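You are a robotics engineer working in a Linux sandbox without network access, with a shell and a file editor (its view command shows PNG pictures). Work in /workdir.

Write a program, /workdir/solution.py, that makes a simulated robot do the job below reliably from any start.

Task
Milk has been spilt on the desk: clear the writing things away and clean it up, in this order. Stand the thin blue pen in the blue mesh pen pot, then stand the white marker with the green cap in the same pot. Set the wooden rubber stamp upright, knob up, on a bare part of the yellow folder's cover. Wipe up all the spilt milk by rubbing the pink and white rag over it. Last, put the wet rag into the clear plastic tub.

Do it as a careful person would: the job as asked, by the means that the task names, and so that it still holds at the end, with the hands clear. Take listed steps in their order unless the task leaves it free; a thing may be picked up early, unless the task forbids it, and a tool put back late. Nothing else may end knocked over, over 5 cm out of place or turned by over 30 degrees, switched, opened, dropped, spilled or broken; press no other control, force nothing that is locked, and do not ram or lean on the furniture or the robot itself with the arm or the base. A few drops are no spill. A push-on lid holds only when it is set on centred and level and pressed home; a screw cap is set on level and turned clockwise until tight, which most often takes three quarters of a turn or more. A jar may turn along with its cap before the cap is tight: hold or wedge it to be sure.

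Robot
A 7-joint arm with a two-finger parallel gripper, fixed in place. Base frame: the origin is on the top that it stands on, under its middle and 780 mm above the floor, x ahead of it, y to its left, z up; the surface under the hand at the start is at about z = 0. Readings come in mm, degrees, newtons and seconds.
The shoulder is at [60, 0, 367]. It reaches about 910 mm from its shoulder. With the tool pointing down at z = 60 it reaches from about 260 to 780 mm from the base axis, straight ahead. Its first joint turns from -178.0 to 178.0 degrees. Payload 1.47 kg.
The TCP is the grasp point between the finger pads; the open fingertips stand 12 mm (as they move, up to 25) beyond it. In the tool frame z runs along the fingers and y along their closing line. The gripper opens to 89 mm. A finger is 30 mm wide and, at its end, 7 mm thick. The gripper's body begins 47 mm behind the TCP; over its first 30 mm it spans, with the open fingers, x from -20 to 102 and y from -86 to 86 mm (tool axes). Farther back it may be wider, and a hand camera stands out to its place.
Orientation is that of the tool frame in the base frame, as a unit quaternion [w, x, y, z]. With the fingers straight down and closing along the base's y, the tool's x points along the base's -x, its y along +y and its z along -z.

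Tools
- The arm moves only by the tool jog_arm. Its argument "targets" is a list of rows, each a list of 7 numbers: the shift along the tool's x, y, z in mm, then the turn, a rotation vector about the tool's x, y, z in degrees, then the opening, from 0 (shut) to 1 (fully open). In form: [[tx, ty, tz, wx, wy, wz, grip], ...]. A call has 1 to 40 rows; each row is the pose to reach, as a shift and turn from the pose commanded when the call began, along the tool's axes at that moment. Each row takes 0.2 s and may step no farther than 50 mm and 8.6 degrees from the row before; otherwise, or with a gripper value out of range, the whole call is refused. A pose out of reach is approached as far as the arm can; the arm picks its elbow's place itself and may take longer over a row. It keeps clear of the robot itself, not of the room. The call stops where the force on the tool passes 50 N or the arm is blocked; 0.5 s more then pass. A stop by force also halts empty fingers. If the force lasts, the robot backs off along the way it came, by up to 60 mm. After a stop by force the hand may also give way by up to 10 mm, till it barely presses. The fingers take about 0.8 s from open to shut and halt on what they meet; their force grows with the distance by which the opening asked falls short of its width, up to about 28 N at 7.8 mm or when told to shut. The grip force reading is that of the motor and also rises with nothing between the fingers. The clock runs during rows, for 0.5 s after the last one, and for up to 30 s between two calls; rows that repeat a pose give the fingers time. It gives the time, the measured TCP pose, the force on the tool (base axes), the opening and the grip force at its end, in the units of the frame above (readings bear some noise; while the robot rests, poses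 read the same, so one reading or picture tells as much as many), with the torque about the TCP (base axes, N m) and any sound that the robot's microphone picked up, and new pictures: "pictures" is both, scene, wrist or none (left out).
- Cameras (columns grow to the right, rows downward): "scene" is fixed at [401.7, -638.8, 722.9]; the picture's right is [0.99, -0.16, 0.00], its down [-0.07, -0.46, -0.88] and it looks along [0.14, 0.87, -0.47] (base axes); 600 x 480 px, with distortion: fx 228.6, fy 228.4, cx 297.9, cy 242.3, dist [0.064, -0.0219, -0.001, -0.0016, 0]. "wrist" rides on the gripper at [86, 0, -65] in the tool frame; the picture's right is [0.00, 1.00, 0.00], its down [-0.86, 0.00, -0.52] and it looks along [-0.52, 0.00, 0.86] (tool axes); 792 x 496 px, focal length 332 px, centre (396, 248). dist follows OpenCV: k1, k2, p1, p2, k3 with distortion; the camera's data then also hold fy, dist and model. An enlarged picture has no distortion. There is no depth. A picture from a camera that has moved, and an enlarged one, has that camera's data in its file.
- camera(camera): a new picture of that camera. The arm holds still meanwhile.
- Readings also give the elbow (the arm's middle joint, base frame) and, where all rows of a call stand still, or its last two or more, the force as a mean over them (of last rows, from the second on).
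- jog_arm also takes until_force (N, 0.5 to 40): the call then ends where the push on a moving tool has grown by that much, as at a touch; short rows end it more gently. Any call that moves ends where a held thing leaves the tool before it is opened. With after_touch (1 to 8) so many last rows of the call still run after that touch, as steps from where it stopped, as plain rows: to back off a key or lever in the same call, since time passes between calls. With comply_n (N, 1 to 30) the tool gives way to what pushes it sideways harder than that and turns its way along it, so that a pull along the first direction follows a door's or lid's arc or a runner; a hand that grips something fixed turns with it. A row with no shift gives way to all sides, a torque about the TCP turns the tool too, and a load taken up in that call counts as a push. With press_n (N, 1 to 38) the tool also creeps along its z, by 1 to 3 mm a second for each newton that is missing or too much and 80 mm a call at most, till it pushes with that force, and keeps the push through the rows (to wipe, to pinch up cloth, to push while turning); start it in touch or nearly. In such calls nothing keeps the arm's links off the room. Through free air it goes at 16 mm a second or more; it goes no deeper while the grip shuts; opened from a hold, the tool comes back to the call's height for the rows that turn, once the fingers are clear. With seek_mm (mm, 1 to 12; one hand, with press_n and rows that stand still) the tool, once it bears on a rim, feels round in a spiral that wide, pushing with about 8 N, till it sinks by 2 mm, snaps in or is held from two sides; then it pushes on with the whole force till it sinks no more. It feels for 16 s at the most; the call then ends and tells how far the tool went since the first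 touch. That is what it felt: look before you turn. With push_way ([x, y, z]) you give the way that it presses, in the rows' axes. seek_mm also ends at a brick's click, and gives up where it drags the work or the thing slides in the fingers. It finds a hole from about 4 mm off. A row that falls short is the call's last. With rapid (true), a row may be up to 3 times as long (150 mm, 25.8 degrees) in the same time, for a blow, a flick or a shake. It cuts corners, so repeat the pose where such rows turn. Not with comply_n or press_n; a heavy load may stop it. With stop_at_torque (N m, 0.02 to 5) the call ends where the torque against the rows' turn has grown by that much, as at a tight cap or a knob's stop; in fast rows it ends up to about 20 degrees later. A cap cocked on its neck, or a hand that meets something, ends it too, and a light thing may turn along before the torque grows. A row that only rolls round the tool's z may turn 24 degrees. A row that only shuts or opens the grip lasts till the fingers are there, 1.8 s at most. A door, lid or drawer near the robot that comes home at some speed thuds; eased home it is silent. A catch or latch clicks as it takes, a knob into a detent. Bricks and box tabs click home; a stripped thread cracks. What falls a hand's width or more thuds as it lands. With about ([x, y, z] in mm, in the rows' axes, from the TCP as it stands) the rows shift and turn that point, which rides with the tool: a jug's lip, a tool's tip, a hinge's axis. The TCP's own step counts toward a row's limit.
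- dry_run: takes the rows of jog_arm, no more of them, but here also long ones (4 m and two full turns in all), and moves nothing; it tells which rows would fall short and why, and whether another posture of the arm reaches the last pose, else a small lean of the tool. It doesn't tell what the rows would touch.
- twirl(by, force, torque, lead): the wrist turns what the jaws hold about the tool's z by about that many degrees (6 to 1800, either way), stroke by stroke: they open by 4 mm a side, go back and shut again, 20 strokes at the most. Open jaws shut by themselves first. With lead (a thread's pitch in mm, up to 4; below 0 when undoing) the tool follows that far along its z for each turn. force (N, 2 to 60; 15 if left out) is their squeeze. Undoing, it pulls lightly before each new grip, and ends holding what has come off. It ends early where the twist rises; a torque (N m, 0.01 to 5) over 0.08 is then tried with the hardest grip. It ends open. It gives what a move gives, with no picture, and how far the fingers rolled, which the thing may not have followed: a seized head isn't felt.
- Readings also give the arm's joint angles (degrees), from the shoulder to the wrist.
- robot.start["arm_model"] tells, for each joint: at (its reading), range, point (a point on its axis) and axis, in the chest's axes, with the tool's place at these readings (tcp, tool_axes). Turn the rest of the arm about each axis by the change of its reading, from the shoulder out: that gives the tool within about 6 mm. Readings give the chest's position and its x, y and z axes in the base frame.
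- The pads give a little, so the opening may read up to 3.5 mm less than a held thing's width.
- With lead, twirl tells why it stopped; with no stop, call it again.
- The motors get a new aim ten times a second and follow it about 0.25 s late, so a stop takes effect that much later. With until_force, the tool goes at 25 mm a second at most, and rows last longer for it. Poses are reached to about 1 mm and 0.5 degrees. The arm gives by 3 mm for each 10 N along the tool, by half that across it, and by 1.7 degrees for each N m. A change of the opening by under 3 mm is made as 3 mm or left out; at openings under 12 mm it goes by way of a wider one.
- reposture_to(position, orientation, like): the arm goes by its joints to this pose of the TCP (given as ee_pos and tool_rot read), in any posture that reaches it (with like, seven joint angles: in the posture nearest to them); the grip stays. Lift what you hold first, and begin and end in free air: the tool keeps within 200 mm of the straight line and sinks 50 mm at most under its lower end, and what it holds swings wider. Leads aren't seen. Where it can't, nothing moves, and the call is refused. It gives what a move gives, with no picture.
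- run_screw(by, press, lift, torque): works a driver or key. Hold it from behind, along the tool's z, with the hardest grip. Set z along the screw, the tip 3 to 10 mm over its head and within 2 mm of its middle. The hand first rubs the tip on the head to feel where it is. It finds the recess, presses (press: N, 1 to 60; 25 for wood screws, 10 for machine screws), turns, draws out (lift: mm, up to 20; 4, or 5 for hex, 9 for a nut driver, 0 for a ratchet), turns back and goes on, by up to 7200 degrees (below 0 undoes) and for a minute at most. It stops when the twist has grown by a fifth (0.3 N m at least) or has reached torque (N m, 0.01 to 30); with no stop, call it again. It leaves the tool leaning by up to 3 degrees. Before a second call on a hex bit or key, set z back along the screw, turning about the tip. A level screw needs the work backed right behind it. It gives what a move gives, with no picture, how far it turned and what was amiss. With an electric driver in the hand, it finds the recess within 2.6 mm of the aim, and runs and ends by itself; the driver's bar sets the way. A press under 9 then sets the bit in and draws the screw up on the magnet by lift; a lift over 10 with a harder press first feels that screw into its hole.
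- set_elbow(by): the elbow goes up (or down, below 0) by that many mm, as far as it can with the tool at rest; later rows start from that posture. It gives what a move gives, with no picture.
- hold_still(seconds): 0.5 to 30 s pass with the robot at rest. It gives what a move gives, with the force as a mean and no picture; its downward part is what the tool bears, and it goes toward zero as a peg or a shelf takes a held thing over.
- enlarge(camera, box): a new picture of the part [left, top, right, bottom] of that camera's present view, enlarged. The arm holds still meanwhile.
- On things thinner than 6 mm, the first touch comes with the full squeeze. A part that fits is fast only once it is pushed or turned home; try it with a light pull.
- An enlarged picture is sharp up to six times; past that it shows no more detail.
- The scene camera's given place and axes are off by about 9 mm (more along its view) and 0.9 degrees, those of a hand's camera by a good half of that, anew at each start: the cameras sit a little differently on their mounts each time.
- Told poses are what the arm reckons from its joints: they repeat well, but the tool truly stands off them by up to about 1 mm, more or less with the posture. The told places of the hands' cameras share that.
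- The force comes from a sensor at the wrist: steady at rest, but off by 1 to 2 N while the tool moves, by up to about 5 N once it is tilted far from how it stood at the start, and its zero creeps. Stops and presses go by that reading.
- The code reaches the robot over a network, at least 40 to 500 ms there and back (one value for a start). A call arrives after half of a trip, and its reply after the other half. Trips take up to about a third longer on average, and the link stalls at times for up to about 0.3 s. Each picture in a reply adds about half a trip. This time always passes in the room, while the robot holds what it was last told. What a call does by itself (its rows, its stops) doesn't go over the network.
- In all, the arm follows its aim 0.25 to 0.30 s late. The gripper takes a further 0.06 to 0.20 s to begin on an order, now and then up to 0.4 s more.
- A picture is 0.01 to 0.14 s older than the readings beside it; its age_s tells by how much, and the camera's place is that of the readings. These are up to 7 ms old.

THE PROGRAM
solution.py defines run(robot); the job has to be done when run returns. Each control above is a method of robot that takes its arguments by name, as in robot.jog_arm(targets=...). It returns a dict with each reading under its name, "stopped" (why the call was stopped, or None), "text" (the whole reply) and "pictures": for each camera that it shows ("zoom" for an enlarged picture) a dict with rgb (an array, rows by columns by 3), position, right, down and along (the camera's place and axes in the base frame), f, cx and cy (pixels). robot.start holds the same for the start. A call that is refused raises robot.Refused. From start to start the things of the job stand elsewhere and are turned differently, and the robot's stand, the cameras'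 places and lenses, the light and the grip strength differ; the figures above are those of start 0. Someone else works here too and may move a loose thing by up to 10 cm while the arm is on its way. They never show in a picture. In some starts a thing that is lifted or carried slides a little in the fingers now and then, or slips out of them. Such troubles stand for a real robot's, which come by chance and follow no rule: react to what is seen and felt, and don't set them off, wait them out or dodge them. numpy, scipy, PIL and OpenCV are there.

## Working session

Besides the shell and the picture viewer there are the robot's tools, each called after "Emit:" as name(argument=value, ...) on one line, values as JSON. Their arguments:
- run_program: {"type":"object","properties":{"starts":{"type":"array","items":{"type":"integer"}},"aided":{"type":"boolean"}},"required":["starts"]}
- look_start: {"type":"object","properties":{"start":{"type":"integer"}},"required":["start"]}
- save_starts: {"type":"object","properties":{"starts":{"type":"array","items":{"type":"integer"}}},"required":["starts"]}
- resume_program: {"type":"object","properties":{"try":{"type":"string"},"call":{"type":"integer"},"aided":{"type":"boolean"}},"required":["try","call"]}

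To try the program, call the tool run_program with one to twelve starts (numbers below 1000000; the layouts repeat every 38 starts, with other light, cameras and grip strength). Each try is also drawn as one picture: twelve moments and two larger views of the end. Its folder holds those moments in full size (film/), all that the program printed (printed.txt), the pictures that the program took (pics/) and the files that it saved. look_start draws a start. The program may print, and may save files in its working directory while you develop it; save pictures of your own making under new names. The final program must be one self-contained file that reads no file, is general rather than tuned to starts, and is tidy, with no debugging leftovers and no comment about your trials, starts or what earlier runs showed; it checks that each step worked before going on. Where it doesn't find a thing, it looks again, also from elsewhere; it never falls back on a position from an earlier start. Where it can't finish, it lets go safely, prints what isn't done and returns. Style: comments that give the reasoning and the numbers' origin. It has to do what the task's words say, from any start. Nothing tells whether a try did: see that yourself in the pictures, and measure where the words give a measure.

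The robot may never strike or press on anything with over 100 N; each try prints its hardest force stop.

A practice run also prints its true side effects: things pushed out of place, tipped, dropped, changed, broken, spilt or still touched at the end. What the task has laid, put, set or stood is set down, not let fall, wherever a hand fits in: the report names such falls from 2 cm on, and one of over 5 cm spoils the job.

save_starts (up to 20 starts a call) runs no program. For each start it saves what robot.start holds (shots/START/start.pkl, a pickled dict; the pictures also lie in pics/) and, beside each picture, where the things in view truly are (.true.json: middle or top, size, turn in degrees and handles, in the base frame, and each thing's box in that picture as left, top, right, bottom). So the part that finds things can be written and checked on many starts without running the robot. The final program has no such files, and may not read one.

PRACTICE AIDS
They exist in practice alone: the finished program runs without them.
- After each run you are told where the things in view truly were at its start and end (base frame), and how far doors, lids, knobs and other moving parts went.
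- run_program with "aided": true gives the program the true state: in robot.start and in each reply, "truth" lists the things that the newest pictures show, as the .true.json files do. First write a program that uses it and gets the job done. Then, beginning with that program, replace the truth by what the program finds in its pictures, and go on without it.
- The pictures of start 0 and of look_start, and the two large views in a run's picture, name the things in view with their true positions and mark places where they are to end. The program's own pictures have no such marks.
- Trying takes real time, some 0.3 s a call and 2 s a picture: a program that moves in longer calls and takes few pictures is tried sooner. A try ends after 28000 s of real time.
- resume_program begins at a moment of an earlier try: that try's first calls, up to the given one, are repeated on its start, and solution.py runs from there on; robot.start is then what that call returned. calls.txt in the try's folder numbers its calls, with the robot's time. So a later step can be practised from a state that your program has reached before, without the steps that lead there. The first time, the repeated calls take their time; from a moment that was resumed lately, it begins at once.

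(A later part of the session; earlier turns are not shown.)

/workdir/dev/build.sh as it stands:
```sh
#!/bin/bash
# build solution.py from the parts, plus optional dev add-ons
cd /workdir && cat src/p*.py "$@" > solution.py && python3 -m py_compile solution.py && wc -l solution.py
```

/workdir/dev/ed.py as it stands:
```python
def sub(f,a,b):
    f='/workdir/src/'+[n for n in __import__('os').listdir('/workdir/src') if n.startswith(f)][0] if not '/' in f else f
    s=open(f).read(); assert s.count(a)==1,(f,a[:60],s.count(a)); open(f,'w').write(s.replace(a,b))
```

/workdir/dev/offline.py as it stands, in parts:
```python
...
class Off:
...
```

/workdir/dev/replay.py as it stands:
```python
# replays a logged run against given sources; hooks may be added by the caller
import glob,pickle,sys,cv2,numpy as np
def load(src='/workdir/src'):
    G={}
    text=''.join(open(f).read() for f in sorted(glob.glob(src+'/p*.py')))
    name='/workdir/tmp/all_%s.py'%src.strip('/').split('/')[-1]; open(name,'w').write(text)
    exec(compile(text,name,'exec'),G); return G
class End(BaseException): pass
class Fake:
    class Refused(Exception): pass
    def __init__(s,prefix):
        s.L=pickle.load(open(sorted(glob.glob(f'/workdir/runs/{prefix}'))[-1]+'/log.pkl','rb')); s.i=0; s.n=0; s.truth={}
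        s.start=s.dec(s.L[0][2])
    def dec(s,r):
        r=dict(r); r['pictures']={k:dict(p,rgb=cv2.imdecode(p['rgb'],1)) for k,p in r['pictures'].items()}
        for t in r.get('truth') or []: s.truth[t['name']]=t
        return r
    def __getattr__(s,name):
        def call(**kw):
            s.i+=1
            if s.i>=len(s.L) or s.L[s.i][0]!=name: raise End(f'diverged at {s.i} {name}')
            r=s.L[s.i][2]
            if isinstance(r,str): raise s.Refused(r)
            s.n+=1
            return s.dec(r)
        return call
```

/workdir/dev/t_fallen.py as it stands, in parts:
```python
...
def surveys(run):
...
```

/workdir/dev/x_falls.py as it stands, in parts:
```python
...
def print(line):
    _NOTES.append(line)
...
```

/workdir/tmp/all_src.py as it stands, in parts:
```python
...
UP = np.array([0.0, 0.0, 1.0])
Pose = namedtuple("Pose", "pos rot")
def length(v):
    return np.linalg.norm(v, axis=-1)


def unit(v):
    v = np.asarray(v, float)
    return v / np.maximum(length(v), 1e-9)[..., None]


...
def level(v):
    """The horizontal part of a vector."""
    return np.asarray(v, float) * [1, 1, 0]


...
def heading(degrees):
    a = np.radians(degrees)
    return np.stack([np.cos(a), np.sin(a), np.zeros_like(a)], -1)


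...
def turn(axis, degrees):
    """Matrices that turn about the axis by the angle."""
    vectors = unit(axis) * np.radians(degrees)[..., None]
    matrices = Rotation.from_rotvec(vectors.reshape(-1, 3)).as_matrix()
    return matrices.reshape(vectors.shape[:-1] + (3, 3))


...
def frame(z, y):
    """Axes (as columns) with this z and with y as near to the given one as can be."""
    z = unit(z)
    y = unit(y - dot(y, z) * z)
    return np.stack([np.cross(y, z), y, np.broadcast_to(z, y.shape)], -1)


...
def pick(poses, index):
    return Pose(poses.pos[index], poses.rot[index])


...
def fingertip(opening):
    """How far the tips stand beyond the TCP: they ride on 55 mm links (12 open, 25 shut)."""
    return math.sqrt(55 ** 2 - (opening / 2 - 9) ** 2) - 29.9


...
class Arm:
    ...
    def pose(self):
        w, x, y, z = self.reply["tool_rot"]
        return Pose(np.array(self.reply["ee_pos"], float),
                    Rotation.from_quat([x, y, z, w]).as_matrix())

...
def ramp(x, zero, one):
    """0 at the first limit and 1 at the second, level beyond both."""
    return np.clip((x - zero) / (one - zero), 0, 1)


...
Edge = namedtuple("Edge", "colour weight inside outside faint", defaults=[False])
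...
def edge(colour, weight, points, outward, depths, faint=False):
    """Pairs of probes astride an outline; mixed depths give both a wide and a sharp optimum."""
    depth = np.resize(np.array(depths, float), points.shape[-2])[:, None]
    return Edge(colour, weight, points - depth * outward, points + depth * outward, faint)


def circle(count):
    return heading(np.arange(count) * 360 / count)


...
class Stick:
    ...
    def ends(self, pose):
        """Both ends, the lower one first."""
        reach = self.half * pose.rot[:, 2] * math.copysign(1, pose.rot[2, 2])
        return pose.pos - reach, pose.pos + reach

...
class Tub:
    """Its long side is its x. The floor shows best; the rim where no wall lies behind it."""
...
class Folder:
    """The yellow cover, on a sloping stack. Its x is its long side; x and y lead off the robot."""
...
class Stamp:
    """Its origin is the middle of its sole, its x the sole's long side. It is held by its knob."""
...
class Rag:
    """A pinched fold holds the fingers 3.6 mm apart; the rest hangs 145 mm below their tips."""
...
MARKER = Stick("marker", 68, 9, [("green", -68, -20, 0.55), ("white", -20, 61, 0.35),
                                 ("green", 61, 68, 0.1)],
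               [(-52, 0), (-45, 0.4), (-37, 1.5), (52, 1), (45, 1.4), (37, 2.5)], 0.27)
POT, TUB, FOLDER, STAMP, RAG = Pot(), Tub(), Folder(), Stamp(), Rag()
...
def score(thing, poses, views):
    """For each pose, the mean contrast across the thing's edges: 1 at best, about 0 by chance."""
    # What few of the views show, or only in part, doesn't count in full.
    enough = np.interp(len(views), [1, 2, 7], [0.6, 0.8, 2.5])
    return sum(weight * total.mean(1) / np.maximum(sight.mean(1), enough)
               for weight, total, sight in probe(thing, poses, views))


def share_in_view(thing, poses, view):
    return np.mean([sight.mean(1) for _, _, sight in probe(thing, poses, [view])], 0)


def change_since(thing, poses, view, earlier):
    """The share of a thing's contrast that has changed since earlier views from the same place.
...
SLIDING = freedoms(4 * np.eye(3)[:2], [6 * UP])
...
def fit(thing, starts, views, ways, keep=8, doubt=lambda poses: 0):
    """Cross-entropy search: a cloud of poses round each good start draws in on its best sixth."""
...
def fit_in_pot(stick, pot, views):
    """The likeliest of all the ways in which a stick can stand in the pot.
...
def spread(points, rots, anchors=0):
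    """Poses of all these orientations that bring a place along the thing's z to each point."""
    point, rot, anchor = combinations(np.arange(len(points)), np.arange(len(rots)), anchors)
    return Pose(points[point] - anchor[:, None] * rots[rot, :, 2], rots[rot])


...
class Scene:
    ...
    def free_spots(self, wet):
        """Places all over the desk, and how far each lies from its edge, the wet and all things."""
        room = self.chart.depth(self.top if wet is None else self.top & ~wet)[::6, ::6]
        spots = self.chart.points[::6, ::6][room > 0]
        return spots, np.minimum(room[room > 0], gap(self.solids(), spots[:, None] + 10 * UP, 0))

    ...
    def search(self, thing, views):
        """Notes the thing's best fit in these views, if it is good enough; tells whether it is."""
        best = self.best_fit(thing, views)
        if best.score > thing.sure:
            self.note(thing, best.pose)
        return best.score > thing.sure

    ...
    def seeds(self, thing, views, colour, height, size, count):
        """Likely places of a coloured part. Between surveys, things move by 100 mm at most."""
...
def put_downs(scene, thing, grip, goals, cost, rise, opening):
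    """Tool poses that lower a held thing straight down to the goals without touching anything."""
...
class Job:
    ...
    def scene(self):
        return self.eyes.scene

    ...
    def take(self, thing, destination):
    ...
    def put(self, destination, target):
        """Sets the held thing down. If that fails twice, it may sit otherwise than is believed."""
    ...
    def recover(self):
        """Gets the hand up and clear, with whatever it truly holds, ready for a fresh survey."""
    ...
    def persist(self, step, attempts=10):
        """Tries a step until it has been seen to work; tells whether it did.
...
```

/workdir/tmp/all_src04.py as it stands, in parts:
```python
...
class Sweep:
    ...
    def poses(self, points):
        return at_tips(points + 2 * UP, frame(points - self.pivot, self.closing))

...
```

View /workdir/tmp/a.png

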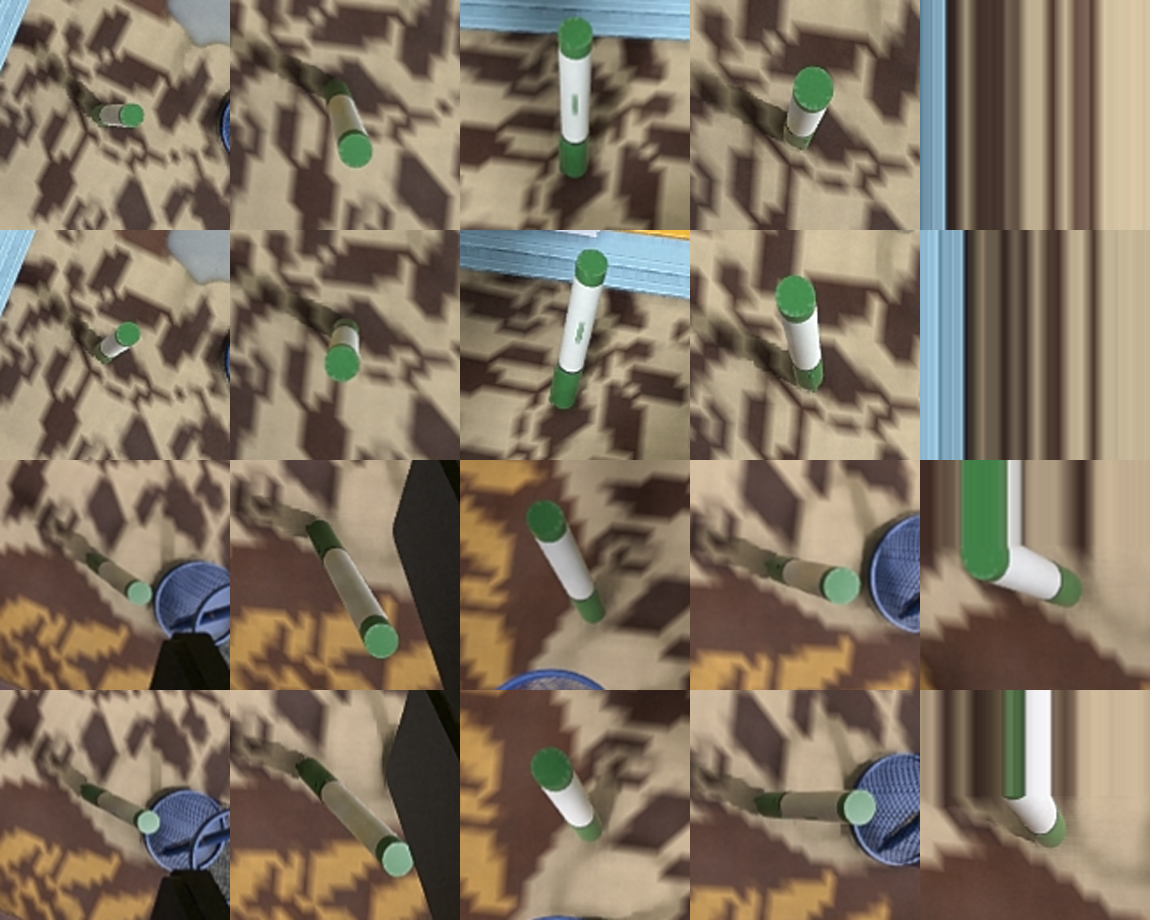

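```bash
cd /workdir && cp -r src bak/src14_copy 2>/dev/null; python - <<'EOF'
import sys
sys.path.insert(0,'/workdir/dev')
from ed import sub
sub('p3','''    "yellow": lambda red''','''    "pale green": lambda red, yellow, light: ramp(red, -0.08, -0.22) * ramp(yellow, 0.05, 0.18),
    "yellow": lambda red''')
sub('p3','''# yellow): pen and pot (-0.27, -0.38), cap (-0.6, 0.64), folder (0.32, 1.45), wood (0.3, 0.57),
# tub (0.11, 0.03), milk (-0.01, 0.07), the rag's pink (0.5, -0.15) and ivory (0.04, 0.12),
# the desk cloth's cream (0.12, 0.28), brown (0.35, 0.3) and orange (0.26, 0.62).''',
'''# yellow): pen and pot (-0.27, -0.38), cap (-0.6, 0.64; a third of that in glare), folder
# (0.32, 1.45), wood (0.3, 0.57), tub (0.11, 0.03), milk (-0.01, 0.07), the rag's pink
# (0.5, -0.15) and ivory (0.04, 0.12), the desk cloth's cream (0.12, 0.28), brown (0.35, 0.3)
# and orange (0.26, 0.62).''')
sub('p4','''class Pot:
    """The mesh''','''class Standing:
    """The marker on one of its flat ends. Both are green, and from above little else shows."""

    def edges(self, eye):
        outward, top = circle(12), np.sign(eye[:, None, 2:]) * MARKER.half * UP
        yield edge("pale green", 0.75, top + MARKER.radius * outward, outward, [2, 3.5])
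        cap = MARKER.coloured[:, None] * UP + 0.8 * MARKER.radius * unit(level(eye))[:, None]
        yield Edge("pale green", 0.25, cap, None)      # this tells which end is up


class Pot:
    """The mesh''')
sub('p4','''POT, TUB, FOLDER, STAMP, RAG = Pot(), Tub(), Folder(), Stamp(), Rag()''','''STANDING, POT, TUB, FOLDER, STAMP, RAG = Standing(), Pot(), Tub(), Folder(), Stamp(), Rag()''')
sub('p5','''                fits.append(fit_in_pot(thing, self.poses[POT], views))
''','''                fits.append(fit_in_pot(thing, self.poses[POT], views))
                fits += self.standing_fits(views) if thing is MARKER else []
''')
sub('p5','''    def map_cover(self, views):''','''    def standing_fits(self, views):
        """A fit for the marker on its end; in the pot, its top leans out 45 mm from the middle."""
        tops = self.seeds(MARKER, views, "pale green", 2 * MARKER.half, 20, 4)
        starts = spread(tops - MARKER.half * UP, turn([0, 1, 0], np.array([0.0, 180.0])))
        fits = [fit(STANDING, starts, views, SLIDING[:2])] if len(tops) else []
        return [each for each in fits if length(level(each.pose.pos - self.poses[POT].pos)) > 60]

    def map_cover(self, views):''')
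sub('p5','''        if earlier and any(change_since(thing, pose, view, earlier) > 0.35 for view in fixed):
            return True
        return any(score(thing, pose, [view]) < 0.25 * thing.sure
                   for view in close if share_in_view(thing, pose, view) > 0.8)''','''        model = STANDING if thing is MARKER and abs(pose.rot[0, 2, 2]) > 0.999 else thing
        if earlier and any(change_since(model, pose, view, earlier) > 0.35 for view in fixed):
            return True
        return any(score(model, pose, [view]) < 0.25 * thing.sure
                   for view in close if share_in_view(model, pose, view) > 0.8)''')
EOF
rm -rf bak/src14_copy
cat > dev/t_stand.py <<'EOF'
import sys,time
sys.path.insert(0,'/workdir/dev')
from offline import *
from t_fallen import surveys
for run in sys.argv[1:]:
    run=run.rstrip('/').split('/')[-1]
    try:
        sv,pre=surveys(run)
        o=Off(run,pre+sv[0]); S=o.scene
    except Exception as e:
        print(run,'skip',type(e)); continue
    for k,nums in enumerate(sv):
        views=[o.view(n) for n in nums]; S.survey=views
        S.search(POT,views); S.poses.pop(MARKER,None); t0=time.time()
        line=f'{run} {k}'
        for b in S.standing_fits(views):
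            P=pick(b.pose,None); F=Pose(P.pos,P.rot@turn([0,1,0],180.))
            line+=f' {b.score:.2f} {b.pose.pos.round().astype(int).tolist()} up {b.pose.rot[2,2]:.0f} flipped {score(STANDING,F,views)[0]:.2f} pot {length(level(b.pose.pos-S.poses[POT].pos)):.0f} each {[round(float(score(STANDING,P,[v])[0]),2) for v in views]} {time.time()-t0:.1f}s'
        print(line,flush=True)
EOF
(python dev/t_stand.py 052_start5077 > tmp/s1.txt 2>&1 & python dev/t_stand.py 049_start518 > tmp/s2.txt 2>&1 & wait); cat tmp/s1.txt tmp/s2.txt; ls runs | sed 's/_.*//' | uniq -c | tail -20
```

```text
052_start5077 0 0.33 [590, 77, 68] up 1 flipped 0.24 pot 127 each [0.66, 0.25, 0.42, -0.02, 0.0, 0.0] 0.1s
052_start5077 1 0.77 [584, 103, 68] up 1 flipped 0.70 pot 153 each [0.73, 0.79, 0.82, 0.75, 0.0, 0.0] 0.1s
052_start5077 2 0.87 [584, 102, 68] up 1 flipped 0.71 pot 152 each [0.82, 0.91, 0.88, 0.87, 0.0, 0.0] 0.1s
052_start5077 3 0.82 [584, 103, 68] up 1 flipped 0.70 pot 153 each [0.74, 0.75, 0.81, 0.98, 0.0, 0.0] 0.1s
052_start5077 4 0.88 [584, 103, 68] up 1 flipped 0.77 pot 151 each [0.74, 0.96, 0.83, 1.0, 0.0, 0.0] 0.1s
052_start5077 5 0.91 [584, 103, 68] up 1 flipped 0.72 pot 152 each [0.9, 0.99, 0.9, 0.85, 0.0, 0.0] 0.1s
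052_start5077 6 0.78 [584, 103, 68] up 1 flipped 0.71 pot 152 each [0.75, 0.75, 0.81, 0.83, 0.0, 0.0] 0.1s
052_start5077 7 0.87 [584, 102, 68] up 1 flipped 0.74 pot 151 each [0.74, 0.95, 0.82, 0.96, 0.0, 0.0] 0.1s
052_start5077 8 0.87 [584, 103, 68] up 1 flipped 0.71 pot 152 each [0.79, 0.98, 0.91, 0.81, 0.0, 0.0] 0.1s
052_start5077 9 0.80 [584, 102, 68] up 1 flipped 0.68 pot 152 each [0.83, 0.75, 0.84, 0.78, 0.0, 0.0] 0.1s
049_start518 0 0.23 [685, 25, 68] up -1 flipped 0.15 pot 192 each [0.0, -0.06, 0.76, 0.0, 0.0, 0.0] 0.1s
049_start518 1 0.24 [686, 26, 68] up -1 flipped 0.16 pot 193 each [0.0, -0.06, 0.79, 0.0, 0.0, 0.0] 0.1s
049_start518 2 0.22 [686, 25, 68] up -1 flipped 0.14 pot 193 each [0.0, -0.06, 0.73, 0.0, 0.0, 0.0] 0.1s
049_start518 3 0.24 [685, 25, 68] up -1 flipped 0.16 pot 193 each [0.0, -0.06, 0.79, 0.0, 0.0, 0.0] 0.1s
049_start518 4 0.33 [579, 3, 68] up -1 flipped 0.16 pot 101 each [0.2, 0.0, 0.0, 0.78, 0.0, 0.0] 0.1s
049_start518 5 0.84 [520, 20, 68] up 1 flipped 0.68 pot 104 each [0.68, 0.87, 0.93, 0.76, 0.91, 0.0] 0.1s
049_start518 6 0.83 [520, 20, 68] up 1 flipped 0.60 pot 104 each [0.66, 0.84, 0.99, 0.85, 0.21, 0.0] 0.1s
049_start518 7 0.81 [519, 20, 68] up 1 flipped 0.70 pot 103 each [0.7, 0.8, 0.86, 0.75, 0.25, 0.0] 0.1s
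049_start518 8 0.84 [520, 20, 68] up 1 flipped 0.68 pot 103 each [0.78, 0.85, 0.89, 0.75, 0.95, 0.0] 0.1s
      1 033
      1 034
     10 035
      4 036
      6 037
      7 038
      6 039
     10 040
      1 041
      2 042
      1 043
      3 044
      5 045
     10 046
      1 047
     10 048
      8 049
      6 050
     10 051
     10 052
```

```bash
cd /workdir && (python dev/t_stand.py runs/049_* runs/050_* runs/048_* > tmp/s1.txt 2>&1 & python dev/t_stand.py runs/051_* runs/052_* runs/046_* > tmp/s2.txt 2>&1 & wait); cat tmp/s1.txt tmp/s2.txt | grep -v -e 5077 -e start518 | awk 'NF>3' | sort -k3 -n -r | head -12; cat tmp/s1.txt tmp/s2.txt | wc -l; grep -c skip tmp/s1.txt tmp/s2.txt
```

```text
048_start5056 1 0.50 [674, 139, 68] up 1 flipped 0.33 pot 138 each [0.25, 0.79, 0.25, 0.25, 0.0, 0.0] 0.1s
049_start501 3 0.49 [607, -366, 68] up 1 flipped 0.33 pot 361 each [0.25, 0.77, 0.25, 0.25, 0.0, 0.0] 0.1s
048_start5056 0 0.49 [674, 139, 68] up 1 flipped 0.33 pot 137 each [0.25, 0.77, 0.25, 0.25, 0.0, 0.0] 0.1s
048_start5061 6 0.48 [581, -386, 68] up 1 flipped 0.31 pot 336 each [0.25, 0.81, 0.25, 0.25, 0.0, 0.0] 0.1s
049_start501 0 0.46 [583, -384, 68] up 1 flipped 0.29 pot 336 each [0.25, 0.8, 0.25, 0.25, 0.0, 0.0] 0.1s
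049_start501 2 0.45 [582, -385, 68] up 1 flipped 0.29 pot 336 each [0.25, 0.79, 0.25, 0.25, 0.0, 0.0] 0.1s
049_start501 1 0.45 [583, -385, 68] up 1 flipped 0.28 pot 336 each [0.25, 0.8, 0.25, 0.25, 0.0, 0.0] 0.1s
048_start5061 2 0.45 [580, -384, 68] up 1 flipped 0.29 pot 335 each [0.25, 0.79, 0.25, 0.25, 0.0, 0.0] 0.1s
048_start5061 1 0.45 [580, -384, 68] up 1 flipped 0.28 pot 336 each [0.25, 0.79, 0.25, 0.25, 0.0, 0.0] 0.1s
048_start5061 0 0.45 [580, -384, 68] up 1 flipped 0.28 pot 335 each [0.25, 0.79, 0.25, 0.25, 0.0, 0.0] 0.1s
048_start5055 2 0.45 [555, 7, 68] up -1 flipped 0.28 pot 135 each [0.82, 0.0, 0.0, 0.52, 0.0, 0.0] 0.1s
050_start534 4 0.44 [688, 109, 68] up 1 flipped 0.28 pot 131 each [0.25, 0.83, 0.25, 0.25, 0.0, 0.0] 0.1s
208
tmp/s1.txt:0
tmp/s2.txt:0
```

```bash
cd /workdir && python - <<'EOF'
import sys
sys.path.insert(0,'/workdir/dev')
from ed import sub
sub('p4','"pale green", 0.75','"pale green", 0.85')
sub('p4','"pale green", 0.25','"pale green", 0.15')
EOF
(python dev/t_stand.py runs/049_* runs/050_* runs/048_* > tmp/s1.txt 2>&1 & python dev/t_stand.py runs/051_* runs/052_* runs/046_* > tmp/s2.txt 2>&1 & wait); cat tmp/s1.txt tmp/s2.txt | awk 'NF>3' | sort -k3 -n -r | head -18 | cut -c1-120
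```

```text
052_start5077 5 0.93 [584, 103, 68] up 1 flipped 0.81 pot 152 each [0.92, 0.98, 0.9, 0.9, 0.0, 0.0] 0.1s
052_start5077 8 0.90 [584, 103, 68] up 1 flipped 0.81 pot 152 each [0.86, 0.97, 0.9, 0.88, 0.0, 0.0] 0.1s
052_start5077 4 0.90 [584, 103, 68] up 1 flipped 0.83 pot 151 each [0.84, 0.95, 0.81, 1.0, 0.0, 0.0] 0.1s
052_start5077 2 0.90 [584, 102, 68] up 1 flipped 0.81 pot 152 each [0.88, 0.94, 0.88, 0.92, 0.0, 0.0] 0.1s
052_start5077 7 0.89 [584, 102, 68] up 1 flipped 0.82 pot 151 each [0.84, 0.96, 0.79, 0.96, 0.0, 0.0] 0.1s
052_start5077 3 0.87 [584, 103, 68] up 1 flipped 0.80 pot 153 each [0.84, 0.85, 0.79, 0.99, 0.0, 0.0] 0.1s
049_start518 8 0.87 [520, 20, 68] up 1 flipped 0.77 pot 103 each [0.85, 0.83, 0.87, 0.85, 0.94, 0.0] 0.1s
049_start518 7 0.86 [519, 20, 68] up 1 flipped 0.79 pot 103 each [0.79, 0.88, 0.84, 0.85, 0.15, 0.0] 0.1s
049_start518 5 0.86 [520, 20, 68] up 1 flipped 0.77 pot 104 each [0.75, 0.86, 0.92, 0.85, 0.9, 0.0] 0.1s
052_start5077 9 0.84 [584, 102, 68] up 1 flipped 0.77 pot 152 each [0.89, 0.85, 0.8, 0.84, 0.0, 0.0] 0.1s
052_start5077 6 0.84 [584, 103, 68] up 1 flipped 0.79 pot 152 each [0.85, 0.85, 0.79, 0.87, 0.0, 0.0] 0.1s
052_start5077 1 0.84 [584, 103, 68] up 1 flipped 0.79 pot 153 each [0.84, 0.87, 0.79, 0.85, 0.0, 0.0] 0.1s
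049_start518 6 0.82 [520, 20, 68] up 1 flipped 0.68 pot 104 each [0.62, 0.82, 0.98, 0.85, 0.13, 0.0] 0.1s
048_start5056 1 0.43 [674, 139, 68] up 1 flipped 0.33 pot 138 each [0.15, 0.76, 0.15, 0.15, 0.0, 0.0] 0.1s
049_start501 3 0.42 [608, -365, 68] up 1 flipped 0.32 pot 361 each [0.14, 0.74, 0.15, 0.15, 0.0, 0.0] 0.1s
048_start5056 0 0.42 [674, 139, 68] up 1 flipped 0.32 pot 137 each [0.15, 0.74, 0.15, 0.15, 0.0, 0.0] 0.1s
048_start5061 6 0.41 [581, -386, 68] up 1 flipped 0.31 pot 336 each [0.15, 0.79, 0.15, 0.15, 0.0, 0.0] 0.1s
048_start5055 2 0.41 [555, 7, 68] up -1 flipped 0.32 pot 135 each [0.79, 0.0, 0.0, 0.46, 0.0, 0.0] 0.1s
```

```bash
cd /workdir && python - <<'EOF'
import sys
sys.path.insert(0,'/workdir/dev')
from ed import sub
sub('p5','''        """A fit for the marker on its end; in the pot, its top leans out 45 mm from the middle."""
''','''        """A fit for the marker standing on the desk, if it does.

        A lying marker's cap can score 0.45 too, and in the pot its top leans out by up to 45 mm.
        """
''')
sub('p5','''        return [each for each in fits if length(level(each.pose.pos - self.poses[POT].pos)) > 60]''','''        return [each for each in fits
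                if each.score > 0.6 and length(level(each.pose.pos - self.poses[POT].pos)) > 60]''')
EOF
dev/build.sh && python dev/tidy.py; grep -n "left the tool" runs/052_start5077/calls.txt | head; sed -n 1,3p runs/052_start5077/calls.txt; awk '{print}' runs/052_start5077/calls.txt | sed -n 95,135p | cut -c1-170
```

```text
2504 solution.py
unused arg into_tub rag
unused arg into_tub grip
unused arg rag_aside rag
unused arg rag_aside grip
2505 lines; Counter()
2456         """Tries a step until it has been seen to work; tells whether it did.
1 0.2 s camera
2 2.0 s jog_arm
3 6.0 s reposture_to
95 182.4 s jog_arm
96 184.2 s jog_arm
97 186.4 s reposture_to
98 186.8 s camera
99 188.6 s reposture_to
100 188.9 s camera
101 189.5 s enlarge
102 193.6 s reposture_to
103 193.9 s camera
104 198.1 s reposture_to
105 198.5 s camera
106 199.0 s enlarge
107 201.3 s reposture_to
108 201.6 s camera
109 203.9 s reposture_to
110 204.3 s camera
111 204.7 s enlarge
112 210.3 s reposture_to
113 210.7 s camera
114 212.6 s reposture_to
115 212.9 s camera
116 215.1 s reposture_to
117 215.4 s camera
118 218.9 s reposture_to
119 219.2 s camera
120 221.1 s reposture_to
121 221.4 s camera
122 224.1 s reposture_to
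123 224.5 s camera
124 231.4 s jog_arm
125 234.9 s reposture_to
126 235.3 s camera
127 237.2 s reposture_to
128 237.6 s camera
129 238.1 s enlarge
130 242.6 s reposture_to
131 243.0 s camera
132 247.6 s reposture_to
133 247.9 s camera
134 248.4 s enlarge
135 250.8 s reposture_to
```

Emit:
resume_program(try="052_start5077", call=96)

```text
start 5077: the program ran to its end; ended at 552 s after 210 calls; force stops 0; side effects: none; picture: runs/053_start5077/film.png
truly, at the start (base frame, mm): pen middle [805.0, -41.0, 5.0], turned 162.0 degrees; pen pot middle [641.0, -38.0, 49.0], turned -173.0 degrees; marker pen middle [588.0, 103.0, 9.0], turned -77.0 degrees; rubber stamp middle [174.0, 9.0, 39.0], turned 106.0 degrees; yellow folder middle [553.0, 370.0, 25.0], turned 6.0 degrees; pink rag middle [817.0, 219.0, 8.0], its own corners [[751.0, 137.0, 1.0], [873.0, 185.0, 1.0], [892.0, 296.0, 5.0], [740.0, 297.0, 1.0]], 46% lying open; clear tub middle [339.0, -19.0, 30.0], turned -14.0 degrees
truly, at the end (base frame, mm): pen middle [641.0, -64.0, 74.0], turned -89.0 degrees; pen pot middle [641.0, -38.0, 49.0], turned -173.0 degrees; marker pen middle [660.0, -29.0, 72.0], turned 89.0 degrees; rubber stamp middle [676.0, 325.0, 63.0], turned 23.0 degrees; yellow folder middle [553.0, 370.0, 25.0], turned 6.0 degrees; pink rag middle [345.0, -32.0, 22.0], its own corners [[368.0, -91.0, 5.0], [373.0, -13.0, 5.0], [324.0, -17.0, 5.0], [319.0, -44.0, 5.0]], 16% lying open; clear tub middle [339.0, -19.0, 30.0], turned -14.0 degrees; near lead plug middle [267.0, 259.0, 20.0], turned 125.0 degrees; near power lead middle [246.0, 236.0, 6.0]; crumpled plastic bag middle [262.0, 246.0, 4.0], its own corners [[159.0, 159.0, 7.0], [348.0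, 169.0, 0.0], [366.0, 330.0, 1.0], [166.0, 328.0, 0.0]], 80% lying open; video lead middle [446.0, 307.0, 4.0]; near lead connector middle [232.0, 304.0, 9.0], turned -84.0 degrees; near video lead plug middle [319.0, 337.0, 8.0], turned -98.0 degrees; top paper sheet middle [485.0, 339.0, 26.0], its own corners [[399.0, 224.0, 14.0], [594.0, 244.0, 16.0], [572.0, 454.0, 37.0], [377.0, 433.0, 35.0]], 100% lying open; bottom paper sheet middle [487.0, 338.0, 25.0], its own corners [[396.0, 226.0, 14.0], [592.0, 239.0, 15.0], [578.0, 449.0, 36.0], [382.0, 436.0, 35.0]], 100% lying open; middle paper sheet middle [485.0, 340.0, 26.0], its own corners [[402.0, 222.0, 14.0], [596.0, 248.0, 17.0], [567.0, 458.0, 37.0], [373.0, 431.0, 35.0]], 100% lying open
truly, parts that move: lower blue folder cover turns from 0 (shut) to 178 (open) degrees: -0 at the start, -0 to -0 on the way, -0 at the end; upper blue folder cover turns from 0 (shut) to 178 (open) degrees: -0 at the start, -0 to -0 on the way, -0 at the end; yellow folder cover turns from 0 (shut) to 178 (open) degrees: -0 at the start, -0 to -0 on the way, -0 at the end; down key slides from 0 (shut) to 3 (open) mm: -0 at the start, -0 to -0 on the way, -0 at the end; right key slides from 0 (shut) to 3 (open) mm: -0 at the start, -0 to -0 on the way, -0 at the end; left key slides from 0 (shut) to 3 (open) mm: -0 at the start, -0 to -0 on the way, -0 at the end; number pad zero key slides from 0 (shut) to 3 (open) mm: -0 at the start, -0 to -0 on the way, -0 at the end; number pad dot key slides from 0 (shut) to 3 (open) mm: -0 at the start, -0 to -0 on the way, -0 at the end
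The job is done.
```

View /workdir/runs/053_start5077/film.png

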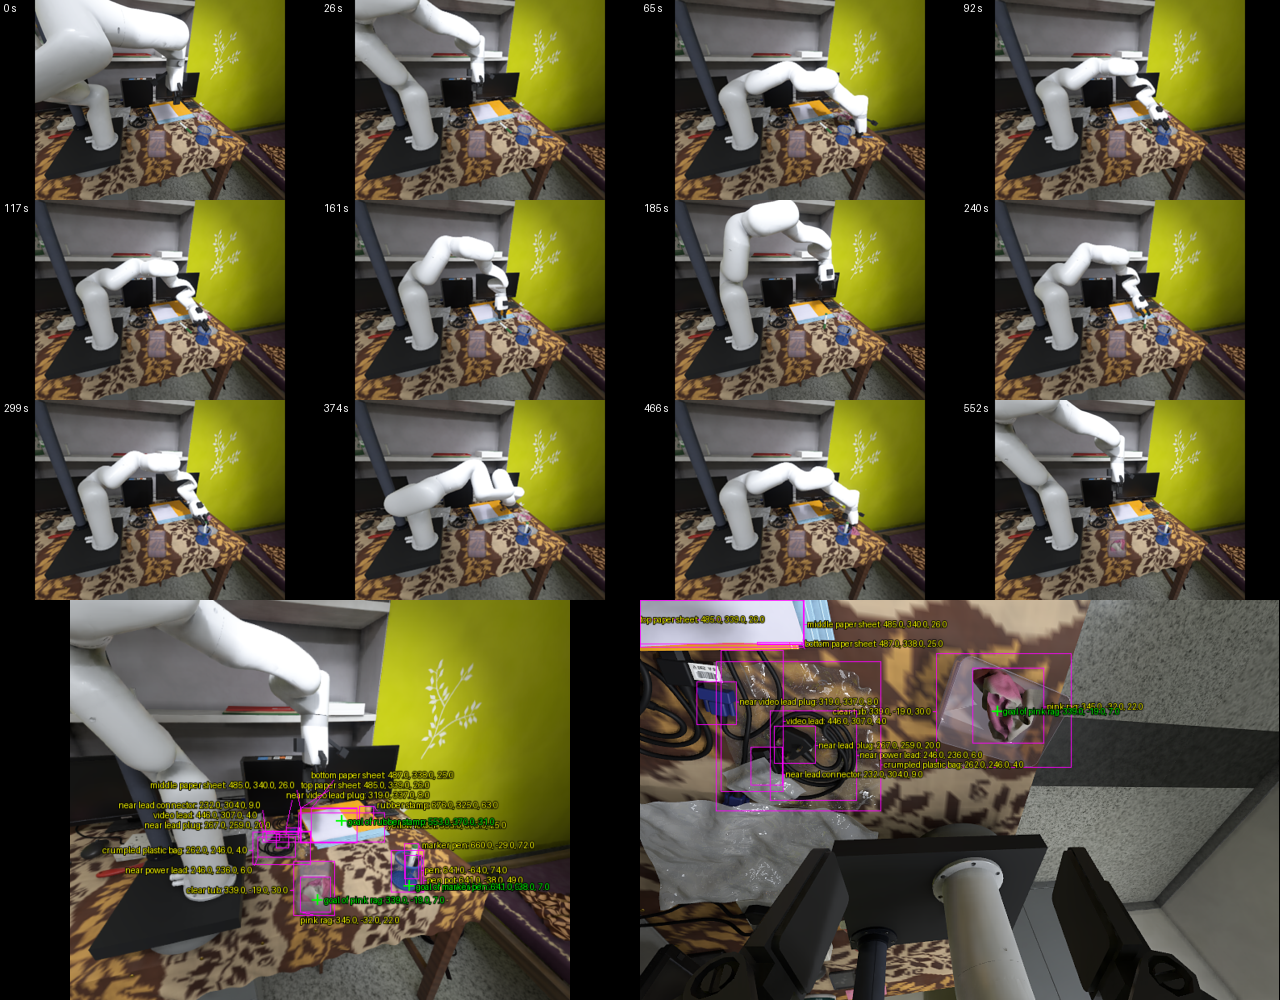

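```bash
cd /workdir && cat > dev/x_stand.py <<'EOF'


# ---- development add-on: first stands the marker on the desk, to try the recovery from there ----
def _upright(scene, stick, grip, opening):
    spots, room = scene.free_spots(scene.milk)
    spots = spots[np.argsort(-room)[:60:10]]
    free_end = math.copysign(1, grip.rot[:, 2] @ (grip.pos - [0, 0, fingertip(0)]))
    goals = spread(spots + stick.half * UP, frame(np.tile(-free_end * UP, (18, 1)), heading(np.arange(0.0, 360, 20))))
    return put_downs(scene, stick, grip, goals, 0, stick.rise, opening)

def _staged(robot):
    job = Job(robot)
    def stage():
        if job.held is None:
            job.take(MARKER, _upright)
        job.put(_upright, None)
        print('The marker was stood at', job.scene.poses.pop(MARKER).pos)
    job.persist(stage)
    job.recover()
    job.persist(lambda: None)
    pose = job.scene.poses.get(MARKER)
    print('The marker is seen at', pose and (pose.pos, pose.rot[:, 2]), job.scene.lost)
    print('The steps:', job.persist(job.stand_marker))
_run = _staged
EOF
dev/build.sh dev/x_log.py dev/x_stand.py
```

```text
2676 solution.py
```

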